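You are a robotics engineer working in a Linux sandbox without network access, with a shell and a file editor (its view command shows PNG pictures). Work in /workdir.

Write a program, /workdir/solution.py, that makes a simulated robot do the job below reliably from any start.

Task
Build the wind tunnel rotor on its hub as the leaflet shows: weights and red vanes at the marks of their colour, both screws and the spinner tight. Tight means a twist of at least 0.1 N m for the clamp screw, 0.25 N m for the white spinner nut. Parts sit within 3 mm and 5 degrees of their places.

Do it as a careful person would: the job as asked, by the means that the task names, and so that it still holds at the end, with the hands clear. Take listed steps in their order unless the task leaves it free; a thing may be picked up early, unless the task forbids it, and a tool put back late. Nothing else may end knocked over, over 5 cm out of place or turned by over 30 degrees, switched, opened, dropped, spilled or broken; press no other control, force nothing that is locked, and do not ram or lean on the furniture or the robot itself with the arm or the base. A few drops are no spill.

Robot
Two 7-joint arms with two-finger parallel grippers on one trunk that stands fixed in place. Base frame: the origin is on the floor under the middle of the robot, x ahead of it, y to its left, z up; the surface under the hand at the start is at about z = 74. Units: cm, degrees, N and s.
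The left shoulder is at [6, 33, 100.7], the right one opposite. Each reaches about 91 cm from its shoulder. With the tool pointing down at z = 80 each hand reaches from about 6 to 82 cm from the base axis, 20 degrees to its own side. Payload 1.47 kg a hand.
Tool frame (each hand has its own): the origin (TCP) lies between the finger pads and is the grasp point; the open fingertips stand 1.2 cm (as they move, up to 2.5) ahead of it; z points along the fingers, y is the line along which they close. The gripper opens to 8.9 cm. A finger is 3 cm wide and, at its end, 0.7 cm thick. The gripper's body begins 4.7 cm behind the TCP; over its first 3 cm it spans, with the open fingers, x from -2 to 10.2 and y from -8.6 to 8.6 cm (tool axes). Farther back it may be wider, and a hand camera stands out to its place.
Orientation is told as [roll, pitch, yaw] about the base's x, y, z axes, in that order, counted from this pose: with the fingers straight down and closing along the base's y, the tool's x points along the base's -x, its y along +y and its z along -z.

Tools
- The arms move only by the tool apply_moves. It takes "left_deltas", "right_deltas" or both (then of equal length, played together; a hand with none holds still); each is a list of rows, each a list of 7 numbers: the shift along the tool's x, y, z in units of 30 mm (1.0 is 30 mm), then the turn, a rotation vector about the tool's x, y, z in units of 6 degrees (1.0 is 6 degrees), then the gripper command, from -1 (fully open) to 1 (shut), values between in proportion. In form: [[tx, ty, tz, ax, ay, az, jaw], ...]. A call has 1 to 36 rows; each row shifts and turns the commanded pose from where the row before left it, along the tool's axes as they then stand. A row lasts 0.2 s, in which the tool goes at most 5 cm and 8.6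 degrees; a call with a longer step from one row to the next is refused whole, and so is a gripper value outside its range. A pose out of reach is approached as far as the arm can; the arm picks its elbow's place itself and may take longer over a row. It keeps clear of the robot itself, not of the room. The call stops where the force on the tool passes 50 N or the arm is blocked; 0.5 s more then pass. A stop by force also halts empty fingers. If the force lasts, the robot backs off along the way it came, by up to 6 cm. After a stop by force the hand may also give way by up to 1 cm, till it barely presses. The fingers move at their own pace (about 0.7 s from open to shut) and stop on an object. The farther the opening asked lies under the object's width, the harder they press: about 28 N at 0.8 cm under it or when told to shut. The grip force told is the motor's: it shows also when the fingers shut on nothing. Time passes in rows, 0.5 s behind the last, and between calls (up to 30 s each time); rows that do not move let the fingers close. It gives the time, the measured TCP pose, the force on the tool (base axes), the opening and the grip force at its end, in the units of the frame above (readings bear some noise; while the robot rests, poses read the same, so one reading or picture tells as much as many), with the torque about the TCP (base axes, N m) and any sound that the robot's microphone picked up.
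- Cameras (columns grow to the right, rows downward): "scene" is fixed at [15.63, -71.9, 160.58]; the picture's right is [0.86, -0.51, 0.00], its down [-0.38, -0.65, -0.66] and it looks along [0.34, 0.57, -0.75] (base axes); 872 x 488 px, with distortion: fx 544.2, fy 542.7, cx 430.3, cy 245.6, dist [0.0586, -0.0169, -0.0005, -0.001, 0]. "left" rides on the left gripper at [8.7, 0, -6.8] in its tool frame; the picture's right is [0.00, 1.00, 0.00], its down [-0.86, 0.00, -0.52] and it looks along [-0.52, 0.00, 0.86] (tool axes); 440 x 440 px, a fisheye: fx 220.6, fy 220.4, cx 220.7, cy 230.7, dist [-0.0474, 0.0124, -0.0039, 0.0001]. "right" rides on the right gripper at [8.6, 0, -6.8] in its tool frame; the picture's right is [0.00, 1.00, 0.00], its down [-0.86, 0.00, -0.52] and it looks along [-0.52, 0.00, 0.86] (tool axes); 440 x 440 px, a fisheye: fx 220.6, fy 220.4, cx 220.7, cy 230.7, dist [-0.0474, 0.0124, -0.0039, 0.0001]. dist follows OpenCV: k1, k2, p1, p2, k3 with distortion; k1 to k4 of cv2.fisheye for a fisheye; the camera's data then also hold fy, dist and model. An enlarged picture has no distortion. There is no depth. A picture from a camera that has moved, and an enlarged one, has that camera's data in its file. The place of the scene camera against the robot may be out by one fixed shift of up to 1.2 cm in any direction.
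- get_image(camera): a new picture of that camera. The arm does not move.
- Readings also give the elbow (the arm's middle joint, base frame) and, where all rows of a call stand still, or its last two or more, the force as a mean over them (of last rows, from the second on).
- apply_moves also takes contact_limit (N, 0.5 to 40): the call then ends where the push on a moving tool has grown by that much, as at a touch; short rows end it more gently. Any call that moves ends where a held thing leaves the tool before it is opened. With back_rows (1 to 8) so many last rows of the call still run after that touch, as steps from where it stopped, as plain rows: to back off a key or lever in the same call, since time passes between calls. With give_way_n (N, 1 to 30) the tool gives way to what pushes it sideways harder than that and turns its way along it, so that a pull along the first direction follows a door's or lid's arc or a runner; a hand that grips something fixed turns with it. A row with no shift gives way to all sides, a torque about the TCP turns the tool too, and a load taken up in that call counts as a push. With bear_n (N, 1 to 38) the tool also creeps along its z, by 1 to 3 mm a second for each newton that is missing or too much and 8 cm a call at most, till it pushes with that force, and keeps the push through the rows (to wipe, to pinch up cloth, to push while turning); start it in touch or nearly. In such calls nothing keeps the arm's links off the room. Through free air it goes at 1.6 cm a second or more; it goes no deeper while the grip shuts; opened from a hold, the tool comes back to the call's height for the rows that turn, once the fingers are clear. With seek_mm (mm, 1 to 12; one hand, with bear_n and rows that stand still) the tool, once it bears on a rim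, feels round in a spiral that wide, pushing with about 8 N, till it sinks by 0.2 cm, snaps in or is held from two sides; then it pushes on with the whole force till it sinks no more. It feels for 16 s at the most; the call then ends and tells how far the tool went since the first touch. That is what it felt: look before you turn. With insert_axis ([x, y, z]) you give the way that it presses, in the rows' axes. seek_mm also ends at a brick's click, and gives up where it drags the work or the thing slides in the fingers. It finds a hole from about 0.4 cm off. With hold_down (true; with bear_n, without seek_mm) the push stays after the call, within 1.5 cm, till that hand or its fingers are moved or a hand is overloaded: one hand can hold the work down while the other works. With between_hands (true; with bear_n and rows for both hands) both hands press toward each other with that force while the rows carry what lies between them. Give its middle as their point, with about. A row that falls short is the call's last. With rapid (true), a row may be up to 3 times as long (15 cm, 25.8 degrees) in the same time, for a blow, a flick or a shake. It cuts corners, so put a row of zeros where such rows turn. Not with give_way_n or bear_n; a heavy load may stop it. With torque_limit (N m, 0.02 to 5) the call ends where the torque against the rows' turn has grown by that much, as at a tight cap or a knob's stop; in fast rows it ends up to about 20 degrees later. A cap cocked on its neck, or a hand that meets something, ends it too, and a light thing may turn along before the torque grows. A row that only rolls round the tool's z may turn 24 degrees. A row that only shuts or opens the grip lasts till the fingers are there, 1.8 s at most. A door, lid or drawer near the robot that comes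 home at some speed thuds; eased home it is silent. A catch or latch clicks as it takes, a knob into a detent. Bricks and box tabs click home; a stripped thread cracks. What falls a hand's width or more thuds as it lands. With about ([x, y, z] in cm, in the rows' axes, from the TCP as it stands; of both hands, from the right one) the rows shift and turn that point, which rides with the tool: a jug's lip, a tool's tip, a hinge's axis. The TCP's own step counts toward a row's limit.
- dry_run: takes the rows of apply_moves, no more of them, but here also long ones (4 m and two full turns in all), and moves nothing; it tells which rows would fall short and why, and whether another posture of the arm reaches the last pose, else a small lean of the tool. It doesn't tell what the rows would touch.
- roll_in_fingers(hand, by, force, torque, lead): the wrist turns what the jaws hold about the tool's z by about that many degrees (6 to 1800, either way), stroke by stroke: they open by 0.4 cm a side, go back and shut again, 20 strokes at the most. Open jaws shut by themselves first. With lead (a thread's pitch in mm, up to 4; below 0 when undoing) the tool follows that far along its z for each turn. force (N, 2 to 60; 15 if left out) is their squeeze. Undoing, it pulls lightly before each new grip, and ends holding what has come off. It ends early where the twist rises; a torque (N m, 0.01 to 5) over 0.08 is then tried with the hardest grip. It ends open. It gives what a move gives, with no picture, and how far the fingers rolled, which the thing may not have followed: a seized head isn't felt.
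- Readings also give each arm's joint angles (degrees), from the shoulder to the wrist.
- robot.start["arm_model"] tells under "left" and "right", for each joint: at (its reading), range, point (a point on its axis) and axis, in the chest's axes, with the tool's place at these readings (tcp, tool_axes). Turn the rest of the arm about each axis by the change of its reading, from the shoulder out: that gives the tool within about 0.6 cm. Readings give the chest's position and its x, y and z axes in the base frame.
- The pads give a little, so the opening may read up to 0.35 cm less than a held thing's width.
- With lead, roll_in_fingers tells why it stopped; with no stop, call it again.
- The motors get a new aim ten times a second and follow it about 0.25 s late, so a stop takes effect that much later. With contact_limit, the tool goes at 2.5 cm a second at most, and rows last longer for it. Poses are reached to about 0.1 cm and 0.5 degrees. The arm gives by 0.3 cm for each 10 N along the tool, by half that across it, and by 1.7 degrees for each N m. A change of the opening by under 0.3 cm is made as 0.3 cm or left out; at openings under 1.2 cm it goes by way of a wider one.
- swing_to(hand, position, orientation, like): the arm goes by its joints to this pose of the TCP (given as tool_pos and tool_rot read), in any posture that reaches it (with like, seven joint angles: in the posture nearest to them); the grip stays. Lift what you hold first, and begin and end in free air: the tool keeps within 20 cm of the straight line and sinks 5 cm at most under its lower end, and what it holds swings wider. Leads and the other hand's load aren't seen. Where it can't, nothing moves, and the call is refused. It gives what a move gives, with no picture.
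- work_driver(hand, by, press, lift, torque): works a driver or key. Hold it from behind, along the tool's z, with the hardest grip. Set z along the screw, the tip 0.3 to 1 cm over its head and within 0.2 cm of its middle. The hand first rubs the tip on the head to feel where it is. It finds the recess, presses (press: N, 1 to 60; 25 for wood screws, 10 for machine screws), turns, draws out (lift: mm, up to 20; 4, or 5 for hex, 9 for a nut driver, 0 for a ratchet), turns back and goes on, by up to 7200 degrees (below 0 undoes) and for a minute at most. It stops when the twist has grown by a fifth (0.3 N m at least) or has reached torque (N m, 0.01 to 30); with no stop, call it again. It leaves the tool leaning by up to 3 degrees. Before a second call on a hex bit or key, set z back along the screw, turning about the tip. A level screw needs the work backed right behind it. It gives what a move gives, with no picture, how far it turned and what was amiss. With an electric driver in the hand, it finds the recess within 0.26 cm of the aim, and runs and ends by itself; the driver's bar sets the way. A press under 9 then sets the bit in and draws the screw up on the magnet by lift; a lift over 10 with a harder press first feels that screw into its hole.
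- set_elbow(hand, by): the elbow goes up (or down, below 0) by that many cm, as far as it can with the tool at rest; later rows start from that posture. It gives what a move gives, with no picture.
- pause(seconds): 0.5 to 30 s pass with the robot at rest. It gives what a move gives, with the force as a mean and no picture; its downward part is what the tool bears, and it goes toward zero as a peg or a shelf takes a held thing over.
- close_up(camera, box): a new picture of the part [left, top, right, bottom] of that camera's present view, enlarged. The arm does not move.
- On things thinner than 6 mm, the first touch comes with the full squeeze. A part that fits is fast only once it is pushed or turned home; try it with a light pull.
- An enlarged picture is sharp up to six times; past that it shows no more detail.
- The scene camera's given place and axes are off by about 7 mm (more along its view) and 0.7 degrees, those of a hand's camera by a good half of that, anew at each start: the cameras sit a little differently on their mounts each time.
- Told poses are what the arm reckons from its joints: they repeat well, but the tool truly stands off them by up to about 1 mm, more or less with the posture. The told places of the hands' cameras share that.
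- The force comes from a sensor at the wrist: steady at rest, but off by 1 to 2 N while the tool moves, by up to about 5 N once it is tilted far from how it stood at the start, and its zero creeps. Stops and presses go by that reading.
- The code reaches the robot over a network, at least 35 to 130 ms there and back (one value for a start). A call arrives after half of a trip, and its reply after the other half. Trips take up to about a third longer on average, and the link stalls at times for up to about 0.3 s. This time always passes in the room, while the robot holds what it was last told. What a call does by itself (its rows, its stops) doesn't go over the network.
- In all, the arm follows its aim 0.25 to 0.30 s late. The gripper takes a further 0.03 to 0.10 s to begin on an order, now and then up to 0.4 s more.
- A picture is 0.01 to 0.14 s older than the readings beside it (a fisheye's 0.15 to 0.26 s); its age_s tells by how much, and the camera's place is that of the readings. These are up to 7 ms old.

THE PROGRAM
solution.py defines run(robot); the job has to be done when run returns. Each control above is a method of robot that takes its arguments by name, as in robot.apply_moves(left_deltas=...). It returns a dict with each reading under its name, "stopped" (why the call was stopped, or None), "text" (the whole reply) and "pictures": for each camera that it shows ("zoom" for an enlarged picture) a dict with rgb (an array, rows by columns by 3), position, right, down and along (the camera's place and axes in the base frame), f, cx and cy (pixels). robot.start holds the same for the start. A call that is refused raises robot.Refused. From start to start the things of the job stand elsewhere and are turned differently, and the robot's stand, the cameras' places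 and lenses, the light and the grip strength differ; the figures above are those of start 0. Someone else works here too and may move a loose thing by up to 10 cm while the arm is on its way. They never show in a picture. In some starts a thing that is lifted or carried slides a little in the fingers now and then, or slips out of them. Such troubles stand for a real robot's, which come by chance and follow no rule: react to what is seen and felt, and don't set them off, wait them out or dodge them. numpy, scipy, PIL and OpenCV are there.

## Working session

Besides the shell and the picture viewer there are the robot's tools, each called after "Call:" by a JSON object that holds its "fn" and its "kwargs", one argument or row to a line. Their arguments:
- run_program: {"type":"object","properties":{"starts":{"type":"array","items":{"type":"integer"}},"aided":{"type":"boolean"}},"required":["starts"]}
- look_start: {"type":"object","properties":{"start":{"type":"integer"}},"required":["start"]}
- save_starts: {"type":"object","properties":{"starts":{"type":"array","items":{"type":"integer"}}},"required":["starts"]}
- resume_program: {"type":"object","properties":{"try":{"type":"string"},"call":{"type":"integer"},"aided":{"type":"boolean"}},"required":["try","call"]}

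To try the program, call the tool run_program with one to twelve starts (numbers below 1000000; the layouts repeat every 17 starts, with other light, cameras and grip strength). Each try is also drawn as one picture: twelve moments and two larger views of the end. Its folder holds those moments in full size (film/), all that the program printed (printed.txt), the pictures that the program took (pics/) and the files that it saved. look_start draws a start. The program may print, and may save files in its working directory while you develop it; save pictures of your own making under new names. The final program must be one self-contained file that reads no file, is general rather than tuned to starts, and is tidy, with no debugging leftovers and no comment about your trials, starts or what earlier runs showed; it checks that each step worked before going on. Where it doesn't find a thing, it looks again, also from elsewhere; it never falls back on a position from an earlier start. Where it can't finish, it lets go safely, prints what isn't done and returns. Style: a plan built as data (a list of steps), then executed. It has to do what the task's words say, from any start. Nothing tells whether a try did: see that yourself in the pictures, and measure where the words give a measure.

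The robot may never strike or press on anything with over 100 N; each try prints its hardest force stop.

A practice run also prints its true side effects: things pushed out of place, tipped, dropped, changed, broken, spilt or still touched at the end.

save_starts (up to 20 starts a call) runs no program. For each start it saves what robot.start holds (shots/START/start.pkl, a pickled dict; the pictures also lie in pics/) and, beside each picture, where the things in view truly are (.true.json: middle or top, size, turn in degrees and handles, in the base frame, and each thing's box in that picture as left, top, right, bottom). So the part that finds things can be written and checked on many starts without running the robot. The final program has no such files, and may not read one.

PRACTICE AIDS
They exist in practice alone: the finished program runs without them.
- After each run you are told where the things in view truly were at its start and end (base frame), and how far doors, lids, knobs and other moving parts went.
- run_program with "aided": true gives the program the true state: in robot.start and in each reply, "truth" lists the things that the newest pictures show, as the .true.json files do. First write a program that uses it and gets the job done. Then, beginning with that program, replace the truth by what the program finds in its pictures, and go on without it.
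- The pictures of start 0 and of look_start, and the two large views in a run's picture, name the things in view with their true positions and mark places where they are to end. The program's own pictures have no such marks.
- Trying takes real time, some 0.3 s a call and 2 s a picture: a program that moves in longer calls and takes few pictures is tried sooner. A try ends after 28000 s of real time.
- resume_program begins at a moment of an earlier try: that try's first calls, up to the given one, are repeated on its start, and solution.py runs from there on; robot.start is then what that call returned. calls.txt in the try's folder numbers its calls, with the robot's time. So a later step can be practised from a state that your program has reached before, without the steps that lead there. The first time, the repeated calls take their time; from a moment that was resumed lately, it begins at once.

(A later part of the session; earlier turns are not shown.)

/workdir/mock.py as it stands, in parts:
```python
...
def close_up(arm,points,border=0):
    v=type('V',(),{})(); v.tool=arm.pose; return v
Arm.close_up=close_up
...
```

```bash
cd /workdir && sed -i "s/v=type('V',(),{})(); v.tool=arm.pose; return v/v=type('V',(),{})(); v.tool=arm.pose; v.eye=put(arm.pose,arm.camera[:3,3]); return v/" mock.py && cat src/27_world.py src/28_kinds.py src/30_arm.py
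```

```text
# ------------------------------------------------------- things, clearance

def planes_of(piece):
    return np.unique(np.round(ConvexHull(piece).equations, 3), axis=0)


def middle_of(pieces):
    corners = np.vstack(pieces)
    return (corners.min(0) + corners.max(0)) / 2


def skin(pieces, spacing, extra=0.0):
    """Points all over these pieces; the fourth column is the extra room that each asks for."""
    points = []
    for piece in pieces:
        for a, b, c in piece[ConvexHull(piece).simplices]:
            n = math.ceil(max(norm(b - a), norm(c - a), norm(c - b)) / spacing)
            u, v = np.array([(i, j) for i in range(n + 1) for j in range(n + 1 - i)]).T / n
            points.append(a + np.outer(u, b - a) + np.outer(v, c - a))
    points = np.vstack([*pieces, *points])
    points = points[np.unique(np.round(points / (0.7 * spacing)), axis=0, return_index=True)[1]]
    return np.c_[points, np.full(len(points), extra)]


def carried(where, points):
    return np.c_[put(where, points[:, :3]), points[:, 3]]


class Kind:
    """A sort of thing.

    colour: what it is spotted by. features: the (shape, colour) pairs that its pose is fitted
    by. rests: the (roll, pitch) angles at which it can lie. mark: the part of it that shows
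    its colour as it stands, if not the whole. alike: the turns that leave it looking the same.
    """

    def __init__(self, name, shape, colour=None, features=None, rests=((0, 0),), mark=None, alike=None):
        self.name, self.shape, self.colour = name, shape, colour
        self.features = features or [(shape, colour)]
        self.mark = mark or shape
        self.alike = alike or [np.eye(4)]
        self.round = len(self.alike) > 2
        self.corners = np.vstack(shape)
        self.middle = middle_of(shape)
        self.radius = float(np.linalg.norm(self.corners - self.middle, axis=1).max())
        self.solids = [(planes_of(p), p.min(0), p.max(0)) for p in shape]
        self.rests = [self.settled(turn(y=pitch) @ turn(x=roll)) for roll, pitch in rests]

    def settled(self, where, floor=BENCH):
        """This pose, raised or lowered till the thing stands on the floor given."""
        return moved(where, (floor - put(where, self.corners)[:, 2].min()) * EZ)

    def marked(self, where):
        return placed(where, self.mark if tilt_of(where) < 10 else self.shape)

    def skin(self):
        return skin(self.shape, 0.4 + self.radius / 20)


class Thing:
    """A thing at its place. It is sure once its pose is known well enough to plan a grip by."""

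    def __init__(self, kind, where, quality=1.0, sure=False):
        self.kind, self.where, self.quality, self.sure = kind, where, quality, sure
        self.fitted = self.tight = self.shut_in = False

    @property
    def middle(self):
        return put(self.where, self.kind.middle)

    @property
    def corners(self):
        return put(self.where, self.kind.corners)

    @property
    def pieces(self):
        return placed(self.where, self.kind.shape)

    def distance(self, points, most):
        """The least distance from these points to the thing, told up to most."""
        span = most + points[:, 3].max()
        near = points[np.linalg.norm(points[:, :3] - self.middle, axis=1) < self.kind.radius + span]
        local = put(inv(self.where), near[:, :3])
        for planes, low, high in self.kind.solids if len(near) else ():
            k = ((local > low - span) & (local < high + span)).all(1)
            if k.any():
                most = min(most, ((local[k] @ planes[:, :3].T + planes[:, 3]).max(1) - near[k, 3]).min())
        return float(most)

    def hides(self, points, eye):
        """Which of these points lie in the thing, or behind it as seen from the eye."""
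        hidden = np.zeros(len(points), bool)
        sight = points - eye
        aside = np.linalg.norm(np.cross(sight, self.middle - eye), axis=1) / np.linalg.norm(sight, axis=1)
        if aside.min() < self.kind.radius:
            local = put(inv(self.where), np.vstack([eye, points]))
            for planes, _, _ in self.kind.solids:
                out = local @ planes[:, :3].T + planes[:, 3] + 0.04
                crossing = out[1:] / np.where(np.abs(out[1:] - out[0]) < 1e-9, 1e-9, out[1:] - out[0])
                enter = np.where(out[1:] > 0, np.where(out[0] > 0, 2, crossing), 0).max(1)
                leave = np.where((out[0] > 0) & (out[1:] <= 0), crossing, 1).min(1)
                hidden |= (enter < leave) & (out[0] > 0).any()
        return hidden


def clearance(things, points, poses, most=1.0, enough=-9.0, floor=BENCH):
    """The least distance from the things and the floor to points carried through the poses.

    The search ends as soon as it falls under enough.
    """
    middles = [thing.middle for thing in things]
    for where in poses:
        world = carried(where, points)
        low, high = (world[:, :3] - world[:, 3:]).min(0), (world[:, :3] + world[:, 3:]).max(0)
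        most = min(most, low[2] - floor)
        for thing, middle in zip(things, middles):
            if most >= enough and norm(middle - np.clip(middle, low, high)) < thing.kind.radius + most:
                most = thing.distance(world, most)
        if most < enough:
            break
    return most


@functools.lru_cache(maxsize=None)
def hand(opening):
    """The gripper at this opening."""
    p = finger_pieces(opening)
    kind = Kind("hand", p + HAND_BODY)
    kind.skin = np.vstack([skin(p[0:2] + p[3:5], 0.45), skin([p[2], p[5]], 0.9, 0.25), skin(HAND_BODY, 1.3, 0.45)])
    return kind


# ------------------------------------------------------ the sorts of things

BOTH_WAYS = [np.eye(4), turn(z=180)]
ROUND = [turn(z=angle) for angle in range(0, 360, 15)]
STANDING_OR_LYING = ((0, 0), (0, 90))
VANE_RESTS = ((-75.5, -3.1), (0, 14), (90, -8), (125, 0), (170, 2))


def reversible(length):
    return ROUND + [shift(z=length) @ turn(x=180) @ spin for spin in ROUND]


def circle(radius, x=0.0, y=0.0, z=0.0):
    return lathe((radius, z)) + (x, y, 0)


FOREARM = Kind("forearm", FOREARM_SHAPE)
HUB = Kind("hub", [HUB_BODY, put(turn(z=-22.5), box(-7.5, 7.5, -7.5, 7.5, -HUB_HEIGHT, -5.0)),
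                   lathe((5.5, -5.4), (5.5, -2.4), sides=12), *SHAFT, *(POST + place for place in POSTS)], "steel", HUB_MARKS)
ROTOR = Kind("rotor", [lathe((SWEEP, -0.6), (SWEEP, 2.0))])
SHEET = np.vstack([box(0, 0, -21.1, 21.1, 0, 0), box(14.3, 14.3, -21.1, 21.1, 26.3, 26.3)])
LEAFLET = Kind("leaflet", [np.vstack([SHEET, box(-0.3, 18.7, -21.3, 21.3, 0, 0)])], "print",
               [([SHEET], "print"), ([SHEET], "any")], mark=[box(0, 6, -21, 21, 0, 0)])
TRAY_HOLES = {"weight": [(x, -2.1, 0.8) for x in (-6.3, -2.1, 2.1, 6.3)],
              "pin": [(x, 2.1, 0.7) for x in (-6.3, -2.1)], "screw": [(x, 2.1, 0.38) for x in (2.1, 6.3)]}
TRAY_KIND = Kind("tray", TRAY, "wood", [(TRAY, "wood"), (
    [circle(r, x, y, TRAY_HEIGHT) for holes in TRAY_HOLES.values() for x, y, r in holes], "any")])
RACK_KIND = Kind("rack", RACK, "not bench", [(RACK, "wood"), ([box(-1.7, 1.7, -16.8, 16.8, 2.6, 2.6)], "any")])
STAND_KIND = Kind("stand", STAND, "wood", [(STAND, "wood"), (placed(IN_STAND, [DRIVER_BODY]), "orange")])
DRIVER = Kind("driver", DRIVER_SHAPE, "orange", [([DRIVER_BODY], "orange"), ([BIT_TIP], "any")],
              rests=((90, 0),), mark=[box(-2.1, 2.1, -2.1, 2.1, 22.1, 22.1)])
BLUE_WEIGHT = Kind("blue weight", WEIGHT, "blue", rests=STANDING_OR_LYING, alike=reversible(2.8))
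BRASS_WEIGHT = Kind("brass weight", WEIGHT, "yellow", None, STANDING_OR_LYING, [circle(0.7, z=2.7)], reversible(2.8))
DOWEL = Kind("dowel pin", PIN, "metal", [(PIN, "any")], STANDING_OR_LYING, [circle(0.55, z=4.4)], reversible(4.4))
RED_VANE = Kind("red vane", VANE, "red", rests=VANE_RESTS)
BLACK_VANE = Kind("black vane", VANE, "black", rests=VANE_RESTS)
VANES = (RED_VANE, BLACK_VANE)
DISC_HOLES = [circle(r, s * x, s * y, 0.2) for s in (1, -1) for r, x, y in ((0.38, 3.6, 0), (0.7, 0, 3.6))]
CLAMP = Kind("clamp disc", DISC, "white", [(DISC, "steel"), (DISC_HOLES, "any")], alike=BOTH_WAYS)
CLAMP_SCREW = Kind("screw", SCREW, "metal", [(SCREW, "any")], rests=((0, 75),), alike=ROUND)
YELLOW = Kind("yellow ring", YELLOW_RING, "yellow", alike=ROUND)
GREEN = Kind("green ring", GREEN_RING, "green", alike=ROUND)
NUT = Kind("spinner", SPINNER, "white", [(SPINNER, "any")], rests=((0, 106), (0, 0)), alike=ROUND)

# The places in the tray and the rack where each sort of part is kept.
SLOTS = {kind: (TRAY_KIND, [shift(x, y, z) for x, y, _ in TRAY_HOLES[holes]])
         for kind, holes, z in ((BLUE_WEIGHT, "weight", 0.6), (BRASS_WEIGHT, "weight", 0.6), (DOWEL, "pin", 0.6),
                                (CLAMP_SCREW, "screw", 1.12))}
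SLOTS[RED_VANE] = SLOTS[BLACK_VANE] = (RACK_KIND, RACK_SLOTS)
SLOTS[DRIVER] = (STAND_KIND, [IN_STAND @ turn(z=spin) for spin in (0, -28, 28)])
PLAY_IN_SLOT = {DRIVER: (0.4, 0.4, 0, 0, 0, 8), CLAMP_SCREW: (0.1, 0.1, 0.15, 0, 0, 0)}
# The heights of the tops that a part may fall onto, and the spots on them that could be taken for a part.
LEDGES = {TRAY_KIND: TRAY_HEIGHT, RACK_KIND: RACK_HEIGHT, HUB: 0, CLAMP: DISC_THICKNESS}
SOCKET = box(-1.1, 1.1, -0.7, 0.7, 0, 0)
SPOTS = {TRAY_KIND: [circle(r, x, y) for holes in TRAY_HOLES.values() for x, y, r in holes],
         RACK_KIND: [SOCKET + slot[1, 3] * EY for slot in RACK_SLOTS],
         HUB: [*HUB_MARKS[0][0], *RED_MARKS, *(circle(0.8) + place for place in PIN_HOLES),
               *(put(socket, SOCKET) for socket in SOCKETS)],
         CLAMP: [hole * (1, 1, 0) for hole in DISC_HOLES]}
# The turns that a thing's colour alone, seen from above, does not tell apart.
SPINS = {LEAFLET: (0, 180), TRAY_KIND: (0, 180), RACK_KIND: (0, 180), CLAMP_SCREW: range(0, 360, 60),
         CLAMP: range(0, 180, 12)}
STOCK = ((LEAFLET, 1), (CLAMP, 1), (RACK_KIND, 1), (TRAY_KIND, 1), (YELLOW, 1), (GREEN, 1), (RED_VANE, 2),
         (BLACK_VANE, 6), (NUT, 1), (BLUE_WEIGHT, 2), (BRASS_WEIGHT, 2), (DOWEL, 2), (CLAMP_SCREW, 2))


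# ------------------------------------------------------------------ an arm

def line(start, goal, step=3.0):
    """The poses of a straight path, one for each row."""
    far, angle = gap(start, goal)
    n = max(1, math.ceil(max(far / step, angle / min(8.0, 3 * step + 1))))
    return [between(start, goal, k / n) for k in range(1, n + 1)]


def through(corners, step):
    """The poses of a path that goes straight from corner to corner."""
    return [where for a, b in zip(corners, corners[1:]) if gap(a, b)[0] > 1e-6 for where in line(a, b, step)]


class Arm:
    """One arm with its gripper and camera."""

    def __init__(self, robot, name):
        start = robot.start
        self.robot, self.name, self.reading = robot, name, start
        self.side = 1.0 if name == "left" else -1.0
        chest = pose(start["chest position"], np.array(start["chest axes"], float).T)
        self.chain = Chain(start["arm_model"][name], chest)
        self.home = upright((33, 45 * self.side, 114), 180 + 20 * self.side)
        self.aim, self.opening = self.pose, FULL_OPENING
        self.lens = start["pictures"][name]
        self.mount, self.fix = inv(self.pose) @ View(self.lens).told, np.eye(4)
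        self.balance = np.ones(3, np.float32)
        self.hub = None                     # the hub's pose as this arm reckons it
        self.load, self.grip = None, None   # what it holds, and how

    def read(self, what):
        return np.array(self.reading[f"{self.name}_{what}"], float)

    @property
    def pose(self):
        r = Rotation.from_euler("xyz", self.read("tool_rot"), degrees=True).as_matrix()
        return pose(self.read("tool_pos"), r @ DOWN)

    @property
    def width(self):
        return float(self.read("gripper_width"))

    @property
    def joints(self):
        return self.read("joint angles")

    @property
    def camera(self):
        """The camera's pose in the tool's frame."""
        return self.mount @ self.fix

    @property
    def skin(self):
        """Points on the hand and on its load, in the tool's frame."""
        points = hand(round(max(self.width, self.opening), 1)).skin
        return np.vstack([points, carried(inv(self.grip.tool), self.load.kind.skin)]) if self.load else points

    @property
    def bulk(self):
        """The hand, its load and the forearm, as things that the other arm has to avoid."""
        return [Thing(hand(round(self.width, 1)), self.pose), Thing(FOREARM, self.chain.forearm(self.joints)),
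                *([self.load] if self.load else [])]

    def bearing(self, point):
        return heading(np.asarray(point) - self.chain.shoulder)

    def posture(self, goal):
        """Joint angles for this pose if it is within easy reach, else None."""
        q = self.chain.solve(goal)
        return q if q is not None and abs(q[6]) < 160 else None

    def has_strayed(self):
        """Whether the joints have drifted far from the posture that the plans count on."""
        q = self.chain.solve(self.aim)
        return q is not None and np.abs(q - self.joints).max() > 60

    # Moving.

    def follow(self, path, **options):
        """Plays a list of poses. Returns why it was stopped, or None."""
        jaw = float(np.clip(1 - 2 * self.opening / FULL_OPENING, -1, 1))
        for i in range(0, len(path), 36):
            part = path[i:i + 36]
            steps = [inv(a) @ b for a, b in zip([self.aim] + part, part)]
            rows = [[*map(float, step[:3, 3] / 3), *map(float, rotv(step) / 6), jaw] for step in steps]
            self.reading = self.robot.apply_moves(**{self.name + "_deltas": rows}, **options)
            stopped = self.reading["stopped"]
            self.aim = self.pose if stopped else part[-1]
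            self.keep_track()
            if stopped:
                return stopped
        return None

    def keep_track(self):
        """Notes where the load is now, or that it is gone."""
        if self.load:
            self.load.where = self.pose @ inv(self.grip.tool)
            if self.width < 0.4 * self.grip.width:
                thing, self.load = self.load, None
                thing.sure = False
                raise Trouble(f"the {thing.kind.name} slipped out of the {self.name} hand")

    def call(self, control, **arguments):
        """Runs one of the robot's own routines with this hand. Returns its report."""
        self.reading = getattr(self.robot, control)(hand=self.name, **arguments)
        self.aim = self.pose
        self.keep_track()
        return self.reading["text"]

    def go(self, path, within=0.3):
        """Moves through free air, and corrects the end till it is within so many cm."""
        goal, idle = path[-1], self.read("force")
        for _ in range(4):
            if self.follow(path + [goal]) or norm(self.read("force") - idle) > 10:
                self.relax()
                raise Trouble(f"the {self.name} arm met something on its way")
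            far, angle = gap(self.pose, goal)
            self.aim = between(self.aim, self.pose, 1.0 if far > 0.2 or angle > 1 else 0.6)
            if far < within and angle < 0.4 + 4 * within:
                return
            path = line(self.aim, goal)
        if far > within + 0.3 or angle > 3:
            raise Trouble(f"the {self.name} arm fell {far:.1f} cm and {angle:.0f} degrees short")

    def move(self, goal, step=3.0, within=0.3):
        self.go(line(self.aim, goal, step), within)

    def feel(self, goal, force=4.0, step=0.4, via=None):
        """Moves toward the goal till it touches something. Returns how far short it ended."""
        via = between(self.aim, goal, 0.1) if via is None else via
        way = unit(goal[:3, 3] - via[:3, 3])
        self.follow(line(self.aim, via, step) + line(via, goal, step) + [goal], contact_limit=force)
        return float((goal[:3, 3] - self.pose[:3, 3]) @ way)

    def sink(self, height, gently=False):
        """Goes straight down till it touches something. Returns how far above this height that was."""
        beyond, force, step = (0.12, 2.5, 0.1) if gently else (0.7, 4.0, 0.3)
        self.feel(moved(self.aim, (height - beyond - self.aim[2, 3]) * EZ), force, step)
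        return self.pose[2, 3] - height

    def relax(self):
        """Ends a push: a move that is stopped at once takes the arm's aim back to where it stands."""
        self.follow([moved(self.aim, 0.4 * unit(self.read("force")))], contact_limit=1)
        self.aim = self.pose

    def push(self, height, force):
        """Presses down till the tool is at this height or bears this force. Returns the height reached.

        The arm gives sideways under the load; that is made up for, so that the push stays straight.
        What sticks under the full force is rocked a little, as it may be cocked in its hole.
        """
        start, idle, sways = self.pose, self.read("force"), [0, 45]
        for _ in range(30):
            load = self.read("force") - idle
            stuck = load[2] > force - 2
            if self.pose[2, 3] < height or stuck and not sways:
                break
            step = (start - self.pose)[:3, 3] + 0.03 * load
            step[2] = -min(0.35, (force - load[2]) / 25)
            path = line(self.aim, moved(self.aim, step), 0.12)
            if stuck:
                first = sways.pop()
                path += through([path[-1], *(moved(path[-1], ray(first + a, 0.15)) for a in (0, 180, 90, 270)), path[-1]], 0.1)
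            if self.follow(path):
                break
        reached = self.pose[2, 3]
        self.follow(line(self.aim, between(self.aim, self.pose, 0.85), 0.5))
        self.relax()
        return reached

    def seek(self, radius):
        """Feels round for a hole under the load."""
        down = self.aim[:3, :3].T @ -EZ
        if not self.follow([self.aim] * 3, bear_n=8, seek_mm=10 * radius, insert_axis=down.tolist()):
            self.relax()

    def open(self, opening):
        self.opening = min(opening, FULL_OPENING)
        self.follow([self.aim] * 3)

    def glide(self, start, goal, step=3.0):
        """A straight path on which the wrist turns the way that its joints allow."""
        q0, q1 = self.joints, self.chain.solve(goal, margin=0)
        if q1 is None:
            return line(start, goal, step)
        e0, e1 = (rotv(inv(self.chain.forward(q)[0]) @ p) for q, p in ((q0, start), (q1, goal)))
        fine = [start]
        for s in np.linspace(0, 1, 13)[1:]:
            r = self.chain.forward(q0 + (q1 - q0) * s)[0][:3, :3] @ rotm(e0 + (e1 - e0) * s)
            fine += line(fine[-1], pose(start[:3, 3] * (1 - s) + goal[:3, 3] * s, r), 0.4)
        rows = [start]
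        for here, after in zip(fine[1:], fine[2:]):
            far, angle = gap(rows[-1], after)
            if far > step or angle > 8.3:
                rows.append(here)
        return rows[1:] + [goal]

    def swing(self, goal):
        """Goes by the joints, into the posture that the plans count on."""
        q = self.posture(goal)
        if np.abs(q - self.joints).max() > 15:
            angles = Rotation.from_matrix(goal[:3, :3] @ DOWN).as_euler("xyz", degrees=True)
            with contextlib.suppress(self.robot.Refused):
                self.call("swing_to", position=goal[:3, 3].tolist(), orientation=angles.tolist(), like=q.tolist())

    # Looking.

    def close_up(self, points, border=0.0):
        """An enlarged picture that holds these points and a border (cm) round them."""
        c = put(inv(self.pose @ self.camera), np.atleast_2d(points))
        depth = np.maximum(c[:, 2:], 1.0)
        low, high = ((c[:, :2] - border) / depth).min(0), ((c[:, :2] + border) / depth).max(0)
        part = self.box_for(np.clip((low + high) / 2, -1.1, 1.1), np.clip((high - low).max() / 2, 0.165, 1.2))
        view = View(self.robot.close_up(camera=self.name, box=part)["pictures"]["zoom"], self.fix)
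        view.balance, view.tool = self.balance, view.told @ inv(self.mount)
        view.fingers = placed(view.tool, finger_pieces(self.width) + [PALM])
        return view

    def box_for(self, middle, half):
        """The part of the fisheye picture whose enlargement is this square of the image plane."""
        lens, s, one = self.lens, np.linspace(-1, 1, 9), np.ones(9)

        def side(x, y):
            xy = middle + half * np.c_[x, y]
            r = np.maximum(np.linalg.norm(xy, axis=1, keepdims=True), 1e-9)
            bent = sum(k * np.arctan(r) ** (2 * i + 1) for i, k in enumerate([1, *lens["dist"]]))
            return xy * bent / r * (lens["f"], lens["fy"]) + (lens["cx"], lens["cy"])
        low = np.array([side(-one, s)[:, 0].max(), side(s, -one)[:, 1].max()])
        high = np.array([side(one, s)[:, 0].min(), side(s, one)[:, 1].min()])
        centre, last = (low + high) / 2, np.array(lens["rgb"].shape[1::-1]) - 1
        corners = np.clip([np.minimum(low, centre - 12), np.maximum(high, centre + 12)], 0, last)
        return [int(round(v)) for v in corners.ravel()]

    def viewpoints(self, target, toward, distance):
        """Tool poses that put the camera at this distance from the target, the likeliest first.

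        toward is the wanted direction from the target to the camera.
        """
        bearing, choices = self.bearing(target), []
        leans = [(0, 0), *itertools.product((15, 30, 45), range(0, 360, 45))]
        for (lean, aside), spin in itertools.product(leans, range(-135, 136, 15)):
            r = rotm(ray(bearing + aside - 90, lean)) @ rotm((0, 0, bearing + 180 + spin)) @ DOWN
            for sight in (12, 22, 32):
                look = rotm((0, -sight, 0)) @ EZ
                miss = math.degrees(math.acos(np.clip(-(r @ look) @ unit(toward), -1, 1)))
                cost = miss + 0.4 * lean - 4 * (r[:, 0] @ self.aim[:3, 0])
                choices.append((cost, pose(target - r @ (self.camera[:3, 3] + look * distance), r)))
        return [where for _, where in sorted(choices, key=lambda c: c[0])]
```

```bash
cd /workdir && cat src/40_find.py src/45_grips.py
```

```text
# ---------------------------------------------------------- finding things

class Survey:
    """Views of one area, laid over each other as seen from above."""

    CELL = 0.25

    def __init__(self, views, low, high, known=(), floor=BENCH):
        self.views, self.low, self.floor = views, np.array(low, float), floor
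        self.size = tuple(int(n) for n in (np.array(high) - low) / self.CELL)
        self.weights = []
        for view in views:
            pixels = np.stack(np.meshgrid(*(np.arange(n) for n in view.size)), -1)
            steep = np.maximum(-view.rays(pixels)[..., 2], 0) ** 8
            self.weights.append(steep.astype(np.float32))
        self.cover(known)
        self.bare = self.bench = np.ones(self.size[::-1], np.uint8)

    def find_bench(self):
        """Marks where the bench is, and where it is bare."""
        other, seen = self.plan("not bench", BENCH)
        bare = cv2.morphologyEx(np.uint8((other < 0.3) * seen), cv2.MORPH_OPEN, np.ones((5, 5)))
        count, labels, stats, _ = cv2.connectedComponentsWithStats(bare)
        if count < 2:
            raise Lost("the bench is not to be seen")
        self.bare = np.uint8(labels == 1 + np.argmax(stats[1:, cv2.CC_STAT_AREA]))
        top = cv2.fillConvexPoly(0 * bare, cv2.convexHull(cv2.findNonZero(self.bare)), 1)
        self.bench = cv2.erode(top, np.ones((7, 7)))
        return self

    def rule_out(self, place, radius):
        """Notes that the bench is not free round this place."""
        cv2.circle(self.bench, self.cells(place).tolist(), int(radius / self.CELL), 0, -1)

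    def cover(self, things):
        """Leaves out what the fingers and these things hide; of wooden things, only their holes."""
        pieces = [piece for thing in things if thing.kind not in (TRAY_KIND, RACK_KIND) for piece in thing.pieces]
        for thing in (t for t in things if t.kind in LEDGES):
            pieces += placed(thing.where @ shift(z=LEDGES[thing.kind] + 0.1), SPOTS[thing.kind])
        pieces = [piece for piece in pieces if piece[:, 2].max() > self.floor + 0.05]
        for view, weight in zip(self.views, self.weights):
            weight[cv2.dilate(silhouette(view, pieces + view.fingers), np.ones((5, 5), np.uint8)) > 0] = 0

    def plan(self, colour, z):
        """How much each cell at this height has the colour, and whether it was seen."""
        total, weights = 0.0, 1e-9
        cells = np.array([[self.CELL, 0, self.low[0]], [0, self.CELL, self.low[1]], [0, 0, z], [0, 0, 1]])
        for view, weight in zip(self.views, self.weights):
            lens = np.array([[view.f[0], 0, view.centre[0]], [0, view.f[1], view.centre[1]], [0, 0, 1]])
            weight = weight * (1 - 0.99 * channel(view, "glare")) if colour == "yellow" else weight
            both = cv2.warpPerspective(cv2.merge([channel(view, colour) * weight, weight]),
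                                       lens @ inv(view.pose)[:3] @ cells, self.size,
                                       flags=cv2.INTER_LINEAR | cv2.WARP_INVERSE_MAP)
            total, weights = total + both[..., 0], weights + both[..., 1]
        return total / weights, (weights > 1e-3).astype(np.float32)

    def point(self, column, row, z=BENCH):
        return np.array([*(self.low + self.CELL * np.array([column, row])), z])

    def cells(self, points):
        return np.round((np.asarray(points)[..., :2] - self.low) / self.CELL).astype(np.int32)

    def peaks(self, plan, z, apart):
        """The high values of a plan and their places, the highest first."""
        plan = plan.copy()
        while True:
            row, column = np.unravel_index(plan.argmax(), plan.shape)
            yield float(plan[row, column]), self.point(column, row, z)
            cv2.circle(plan, (int(column), int(row)), int(apart / self.CELL), 0, -1)

    def stencil(self, pieces, radius):
        n = int(radius / self.CELL)
        mask = np.zeros((2 * n + 1, 2 * n + 1), np.uint8)
        for piece in pieces:
            corners = piece[:, :2] / self.CELL + n
            cv2.fillConvexPoly(mask, np.round(corners[hull_of(corners)] * 16).astype(np.int32), 1, shift=4)
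        return mask

    def matches(self, kind, rest, most, least=0.2):
        """The places where a thing that lies this way may be: (score, pose), the best first."""
        mark = kind.marked(rest)
        middle = middle_of(mark)
        reach = np.linalg.norm((np.vstack(mark) - middle)[:, :2], axis=1).max()
        colour, seen = self.plan(kind.colour, middle[2])
        around = colour = colour + 0.3 * (1 - seen)
        if kind.colour == "metal" and self.floor == BENCH:
            # Shadows look like metal too, but have no bare bench round them.
            around = np.maximum(colour, 1.5 * self.plan("clutter", middle[2])[0] + 1 - seen)
        rim = cv2.getStructuringElement(cv2.MORPH_ELLIPSE, (2 * int(2.5 + reach / 4) + 1,) * 2)
        circular = kind is CLAMP or kind.round and tilt_of(rest) < 1
        yaws = np.arange(0, 360, 360 if circular else min(30, round(45 / reach)))
        best, best_yaw = np.zeros_like(colour), np.zeros_like(colour)
        for yaw in yaws:
            inside = self.stencil(placed(turn(z=yaw) @ pose(-middle), mark), reach + 2.5)
            band = cv2.dilate(inside, rim) - inside
            score = cv2.filter2D(colour, -1, inside / inside.sum()) - cv2.filter2D(around, -1, band / band.sum())
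            best_yaw[score > best] = yaw
            best = np.maximum(best, score)
        peaks = itertools.islice(self.peaks(best * self.bench, middle[2], 1.2 + 0.3 * reach), most)
        return [(score, pose(place) @ turn(z=best_yaw.T[tuple(self.cells(place))]) @ pose(-middle) @ rest)
                for score, place in peaks if score > least]


def spot_hub(survey):
    """The best match for the hub's coloured marks: (score up to 1, pose)."""
    top = BENCH + HUB_HEIGHT
    red, vivid, white = (survey.plan(colour, top)[0] for colour in ("red", "vivid", "white"))
    face = survey.stencil([HUB_BODY], 9).astype(np.float32)
    best = (0.0, None)
    for yaw in range(-90, 90, 5):
        score = cv2.filter2D(white, -1, face / face.sum())
        for plan, (shape, _) in zip((vivid, red), HUB_MARKS):
            marks = survey.stencil(placed(turn(z=yaw), shape), 9)
            score *= np.maximum(cv2.filter2D(plan, -1, (1.2 * marks - 0.2 * face) / marks.sum()), 0)
        score, place = next(survey.peaks(score, top, 1))
        if score > best[0]:
            best = (score, pose(place) @ turn(z=yaw))
    return best


def best_views(views, point, most=3):
    """The views that show this point best."""
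    def merit(view):
        off = np.abs(view.project(point) / view.size - 0.5).max()
        return unit(view.eye - point)[2] - 2 * max(off - 0.3, 0)
    return sorted((v for v in views if v.shows(v.project(point), 5)), key=merit, reverse=True)[:most]


def presence(views, colour, pieces):
    """How much of this colour the views show where these pieces are."""
    shares = [cv2.mean(channel(view, colour), silhouette(view, pieces))[0]
              for view in best_views(views, middle_of(pieces))]
    return float(np.mean(shares)) if shares else 0.0


def grain(views, thing, known):
    """How much fine pattern, such as a thread's, there is on a thing in the view that shows least of it."""
    grains = []
    for view in best_views(views, thing.middle):
        scale, light = view.scale(thing.middle), np.log(tints(view)[3] + 0.1)
        inside = cv2.erode(silhouette(view, thing.pieces), np.ones((int(0.25 * scale),) * 2)) > 0
        if inside.any() and exposure([view], thing, known) > 0.7:
            fine, coarse = (cv2.GaussianBlur(light, (0, 0), blur * scale) for blur in (0.012, 0.05))
            grains.append(np.median(np.abs(fine - coarse)[inside]))
    return min(grains, default=0.0)


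def exposure(views, thing, known):
    """The share of a thing that the known ones do not hide in these views."""
    points = put(thing.where, thing.kind.skin[:, :3])
    return float(np.mean([~np.any([other.hides(points, view.eye) for other in known], 0) for view in views] or 0))


def weigh(views, kind, guess, freedom, search, known):
    """The thing that fits these views best near the guess, with a quality from 0 to 1."""
    mark = kind.marked(guess)
    clear = [view for view in best_views(views, middle_of(mark), 4)
             if kind is not BRASS_WEIGHT or presence([view], "glare", mark) < 0.5]
    views = best_views(clear or views, middle_of(mark))
    where, share = fit(views, kind.features, guess, freedom, 0.35, search, known)
    return Thing(kind, where, share * min(1.0, 2 * presence(views, kind.colour, kind.marked(where))))


def is_new(thing, known):
    return all(norm(thing.middle - other.middle) > 0.5 + 0.5 * min(thing.kind.radius, other.kind.radius)
               for other in known if other.kind.radius < 2 * thing.kind.radius)


def is_at_rest(thing, known):
    """Whether a thing lies on something, and is not a round part that is sunk into it."""
    def room(things):
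        return clearance(things, thing.kind.skin, [thing.where])
    return room(known) < 0.7 and not (thing.kind.round and room([t for t in known if t.kind in LEDGES]) < -0.5)


def in_holders(survey, kind, known, seats=()):
    """What may be parts of this kind at their places in the tray or the rack, or in these seats."""
    holder, slots = SLOTS.get(kind, (None, []))
    places = [*seats, *(thing.where @ slot for thing in known if thing.kind is holder for slot in slots)]
    freedom = PLAY_IN_SLOT.get(kind, (0.1, 0.1, 0, 0, 0, 0 if kind.round else 2))
    return [weigh(survey.views, kind, where, freedom, 0, known) for where in places
            if is_new(Thing(kind, where), known) and presence(survey.views, kind.colour, kind.marked(where)) > 0.2]


def lying_near(views, kind, guess, known, propped):
    """The thing that lies near the guess, flat or propped up by something."""
    freedom, search = ((1, 1, 2, 15, 15, 15), 2.0) if propped else ((1, 1, 0, 0, 0, 10), 2.5 if kind is LEAFLET else 0.6)
    thing = weigh(views, kind, guess, freedom, search, known)
    in_sight = min(1.0, 0.3 + 1.4 * exposure(best_views(views, thing.middle), thing, known))
    thing.quality = (thing.quality * in_sight - 0.08 * propped) * is_at_rest(thing, known)
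    return thing


def lying_about(survey, kind, known, propped=False):
    """What may be things of this kind lying on the survey's floor."""
    matches = [match for rest in kind.rests for match in survey.matches(kind, kind.settled(rest, survey.floor), 3)]
    things = []
    for (score, where), spin in itertools.product(matches, SPINS.get(kind, (0,))):
        centre = pose(middle_of(kind.marked(where)))
        where = centre @ turn(z=spin) @ inv(centre) @ where
        faces_away = kind is LEAFLET and where[:2, 0] @ unit(where[:2, 3]) < 0.4
        if score > 0.55 * max(s for s, _ in matches) and not faces_away and is_new(Thing(kind, where), known):
            things.append(lying_near(survey.views, kind, where, known, propped))
            things[-1].quality *= min(1.0, 0.3 + 1.3 * score)
    return things


def rolled_over(views, vane, known):
    """The other ways in which a vane may lie along the same line."""
    return [lying_near(views, vane.kind, vane.where @ BLADE_AXIS @ turn(x=roll) @ inv(BLADE_AXIS), known, True)
            for roll in range(0, 360, 30)]


def on_ledges(views, kind, known):
    """What may be parts of this kind that have fallen onto the tray, the rack, the hub or the disc."""
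    things = []
    for bearer in (t for t in known if t.kind in LEDGES and kind in GRIPS):
        seeing = [view for view in views if silhouette(view, bearer.pieces, 0.1).any()]
        middle, half = bearer.middle[:2], bearer.kind.radius + 2 * kind.radius
        if len(seeing) > 1:
            survey = Survey(seeing, middle - half, middle + half, known, bearer.where[2, 3] + LEDGES[bearer.kind])
            things += lying_about(survey, kind, known) + lying_about(survey, kind, known, propped=True)
    return things


def spot(survey, kind, count, known):
    """Up to count things of this kind that are not among the known ones."""
    found, maybe = [], in_holders(survey, kind, known)

    def accept(least, sure_from=0.45):
        before = len(found)
        for thing in sorted(maybe, key=lambda t: -t.quality):
            if len(found) < count and thing.quality > least and is_new(thing, known + found):
                thing.sure = thing.quality > sure_from and tilt_of(thing.where) < 1 and kind is not CLAMP
                found.append(thing)
                survey.cover([thing])
        return len(found) > before

    accept(0.4)
    while len(found) < count:
        maybe += lying_about(survey, kind, known + found)
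        if not accept(0.12 if kind is LEAFLET else 0.25):
            maybe += on_ledges(survey.views, kind, known + found)
            accept(0.3, sure_from=1)
            break
    return found


def identify(views, kind, place, known, seats):
    """The likeliest thing of this kind in close views of a place, or None."""
    half = kind.radius + 6
    survey = Survey(views, place[:2] - half, place[:2] + half, [t for t in known if t.kind is not HUB])
    best = Thing(kind, None, 0.0)
    for search in (lambda: in_holders(survey, kind, known, seats) + lying_about(survey, kind, known),
                   lambda: lying_about(survey, kind, known, propped=True) + on_ledges(views, kind, known),
                   lambda: rolled_over(views, best, known) if kind in VANES and best.quality else []):
        for thing in search() if best.quality < 0.75 else ():
            if kind.colour == "metal":      # any shadow looks a little like it
                thing.quality *= ramp(thing.quality, 0.2, 0.65)
            if kind is CLAMP_SCREW and thing.quality > best.quality:
                thing.quality *= ramp(grain(views, thing, known), 0.015, 0.035)
            best = max(best, thing, key=lambda t: t.quality)
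    return best if best.quality else None


def in_fingers(own, other, kind, guess, hide, askew=0.0):
    """Where a held thing is, by the views of the hand that holds it and of the other: (pose, share found).

    It may have slid along the pads and turned between them, and may meet them so many degrees askew.
    """
    views, pads, axes, best = [own, other], own.tool @ shift(z=1.5), own.tool[:3, :3], (guess, 0.0)
    freedom = (1, 0.1, 1, askew, 5 if kind is CLAMP_SCREW else 15, 4 if kind is CLAMP else askew)
    for angle, search in ((0, 0), (0, 0.8), *itertools.product((0, -12, 12, -26, 26, -45, 45), [1.8])):
        for searched in (views, [other]) if search else (views,):
            where, _ = fit(searched, kind.features, pads @ turn(y=angle) @ inv(pads) @ guess, freedom, 0.35, search, hide, axes)
            where, _ = fit(views, kind.features, where, freedom, 0.3, 0, hide, axes)
            share = np.mean([fit([view], kind.features, where, np.zeros(6), 0.1, 0, hide)[1] for view in views])
            best = max(best, (where, share - 0.02 * search - abs(angle) / 500), key=lambda found: found[1])
        if search and best[1] > (0.8 if kind.colour == "metal" else 0.65):
            break
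    return best


# ------------------------------------------------------------------- grips

PAD = 1.55      # half a finger's width
SQUARE = (0, 90, 180, 270)


@dataclass(eq=False)
class Grip:
    tool: np.ndarray    # the tool's pose in the part's frame
    width: float        # what the fingers close on
    play: float         # how much wider they come down
    cost: float         # how much less this grip is liked than the best
    loose: bool = False     # whether the part may turn as the fingers close


def pinch(tips, along, closing, width, play=1.0, cost=0.0, pitches=(0,), senses=(1, -1)):
    """The grips, either way round, with the fingertips at this point.

    A pitched grip has the lower corner of each fingertip at the same depth.
    """
    grips = []
    for sense, pitch in itertools.product(senses, pitches):
        y, z = sense * unit(closing), unit(along)
        corner = PAD * np.sign(pitch)
        tool = (pose(tips, np.column_stack([np.cross(y, z), y, z])) @ shift(x=-corner * (1 - abs(pitch) / 45))
                @ turn(y=pitch) @ shift(corner, 0, -tip_of(width)))
        grips.append(Grip(tool, width, play, cost + abs(pitch) / 10))
    return grips


def from_above(height, width, play, spins=(0,), pitches=(0, -20, 20, -40, 40), aside=0.0):
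    """Grips down to this height, with the part so far from the middle of the pads."""
    return [grip for spin in spins for off in {aside, -aside}
            for grip in pinch(height * EZ + ray(spin + 90, off), -EZ, ray(spin), width, play, 0, pitches, (1,))]


def from_the_side(edge, beyond, width, roll=0):
    """Grips on a lying round part that leave it free above this edge."""
    side = shift(z=edge) @ turn(y=roll)
    return pinch(put(side, (beyond, 0, -PAD)), side[:3, 0], EY, width, 1.0)


def vane_side_grips():
    """Grips on a vane that lies on either side: by its tenon, across its root and by its blade."""
    grips = []
    for side in (1, -1):
        for edge, roll in ((0.4, 55), (0.4, 35), (0.4, 15), (0.4, 0), (0.7, -15), (1.0, -15), (0.95, -30), (1.4, -45)):
            corner = shift(0, 0.25 * side, -edge) @ turn(x=side * roll)
            grips += pinch(put(corner, (0, 0, -PAD)), side * corner[:3, 1], EX, 1.8, 1.0, edge ** 2)
        for roll in (0, -15):
            root = shift(-0.1, 0.15 * side, -0.2) @ turn(x=side * roll)
            grips += pinch(root[:3, 3], side * root[:3, 1], root[:3, 2], 3.2, 1.2, 0.8 - roll / 8, (0, -20, 20, -35, 35))
        for x in (5.5, 7.3, 9.0):
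            cut = shift(x, 0, 0.7) @ turn(x=blade_twist(x))
            grips += pinch(cut[:3, 3], side * cut[:3, 1], cut[:3, 2], 0.5, 1.0, x / 5, (0, -25, 25))
    return grips


def driver_side_grips():
    """Slanted grips on the top of the driver, and grips from the side that leave its top free."""
    low = [grip for a in SQUARE for grip in pinch(ray(a, 1.6) + 13.5 * EZ, ray(a), ray(a + 90), 4.2, 1.8, 1)]
    return low + from_above(17.6, 4.2, 1.8, SQUARE, (-20, 20, -35, 35, -50, 50))


# The grips by which a part is fitted, and others by which it can be lifted or handed over.
UPRIGHT, SLANTED = (0,), (-20, 20, -40, 40)
WEIGHT_GRIPS = (from_above(1.9, 1.4, 1.2, aside=0.4), from_the_side(1.3, 0.5, 1.4))
VANE_GRIPS = (pinch(0.3 * EZ, -EZ, EY, 1.8, 0.9, 0, (0, -20, 20), (-1,))
              + pinch(0.3 * EZ, -EZ, EY, 1.8, 0.9, 0.7, (0, -20, 20), (1,)), vane_side_grips())
GRIPS = {
    BLUE_WEIGHT: WEIGHT_GRIPS,
    BRASS_WEIGHT: WEIGHT_GRIPS,
    DOWEL: (from_above(3.15, 1.2, 1.2), from_the_side(2.5, 0.42, 1.2)),
    RED_VANE: VANE_GRIPS,
    BLACK_VANE: VANE_GRIPS,
    CLAMP: (from_above(0.65, 3.8, 1.2, range(0, 180, 30)), []),
    CLAMP_SCREW: (from_above(SHANK - 0.1, 1.08, 1.0, aside=0.35),
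                  from_the_side(SHANK - 0.3, 0.42, 0.58, 15) + from_the_side(SHANK + 1.4, 0.65, 1.08, 15)),
    YELLOW: (from_above(0.35, 5.35, 1.4), []),
    GREEN: (from_above(0.3, 5.35, 1.4), []),
    NUT: (from_above(0.3, 5.35, 1.4, pitches=UPRIGHT), from_above(0.3, 5.35, 1.4, pitches=SLANTED)),
    DRIVER: (from_above(16.4, 4.2, 1.8, SQUARE, UPRIGHT), driver_side_grips()),
}


def loosely(frame, depth, width, play, spins=(0,)):
    """Loose grips at all slants. They come along the frame's x to this depth, and close along its y or spun from it."""
    return [replace(grip, loose=True) for spin in spins for grip in pinch(
        put(frame, depth * EX), frame[:3, 0], (frame @ turn(x=spin))[:3, 1], width, play, 1.5, (0, *STEEP, 25, -25))]


def vane_spare_grips():
    """Grips that meet a vane's faces askew: on its block from either end, across its root and on its blade."""
    grips = []
    for roll in (0, -20, 20):
        grips += loosely(shift(z=0.7) @ turn(x=roll) @ turn(y=90), 0.5, 1.8, 1.0 + abs(roll) / 30)
        grips += loosely(shift(z=0.4) @ turn(x=roll) @ turn(y=-90), 0.5, 1.8, 1.0 + abs(roll) / 30)
    for side in (1, -1):
        lying = turn(z=90 * side) @ turn(x=90)
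        grips += loosely(shift(-0.1, 0, -0.2) @ turn(x=-15 * side) @ lying, 0.5, 3.2, 1.2)
        for x, roll in itertools.product((4.6, 7.6), (-45, -22, 22, 45)):
            frame = shift(x, 0, 0.7) @ turn(x=blade_twist(x)) @ shift(y=-0.8 * side) @ turn(x=roll) @ lying
            grips += loosely(frame, 0.8, 0.5, 1.0 + abs(roll) / 30)
    return grips


# Further grips, good enough to move a part out of a tight spot.
STEEP = (-50, 50, -64, 64)
SPARE_GRIPS = {
    **{kind: from_above(0.9, width, 1.2, pitches=STEEP) + loosely(shift(z=length / 2), 0.45, width, 1.0)
       + loosely(shift(z=length / 2), 0.45, length, 1.0, (90,))
       for kind, width, length in ((BLUE_WEIGHT, 1.4, 2.8), (BRASS_WEIGHT, 1.4, 2.8), (DOWEL, 1.2, 4.4))},
    **dict.fromkeys(VANES, vane_spare_grips()),
    **dict.fromkeys((YELLOW, GREEN, NUT), from_above(0.15, 5.35, 1.0, pitches=(0, -30, 30, *STEEP))),
    CLAMP: from_above(0.5, 3.8, 1.2, range(0, 180, 30), STEEP),
    CLAMP_SCREW: loosely(shift(z=1.0) @ turn(y=15), 0.5, 1.3, 1.2, range(0, 180, 30)),
    DRIVER: [],
}
```

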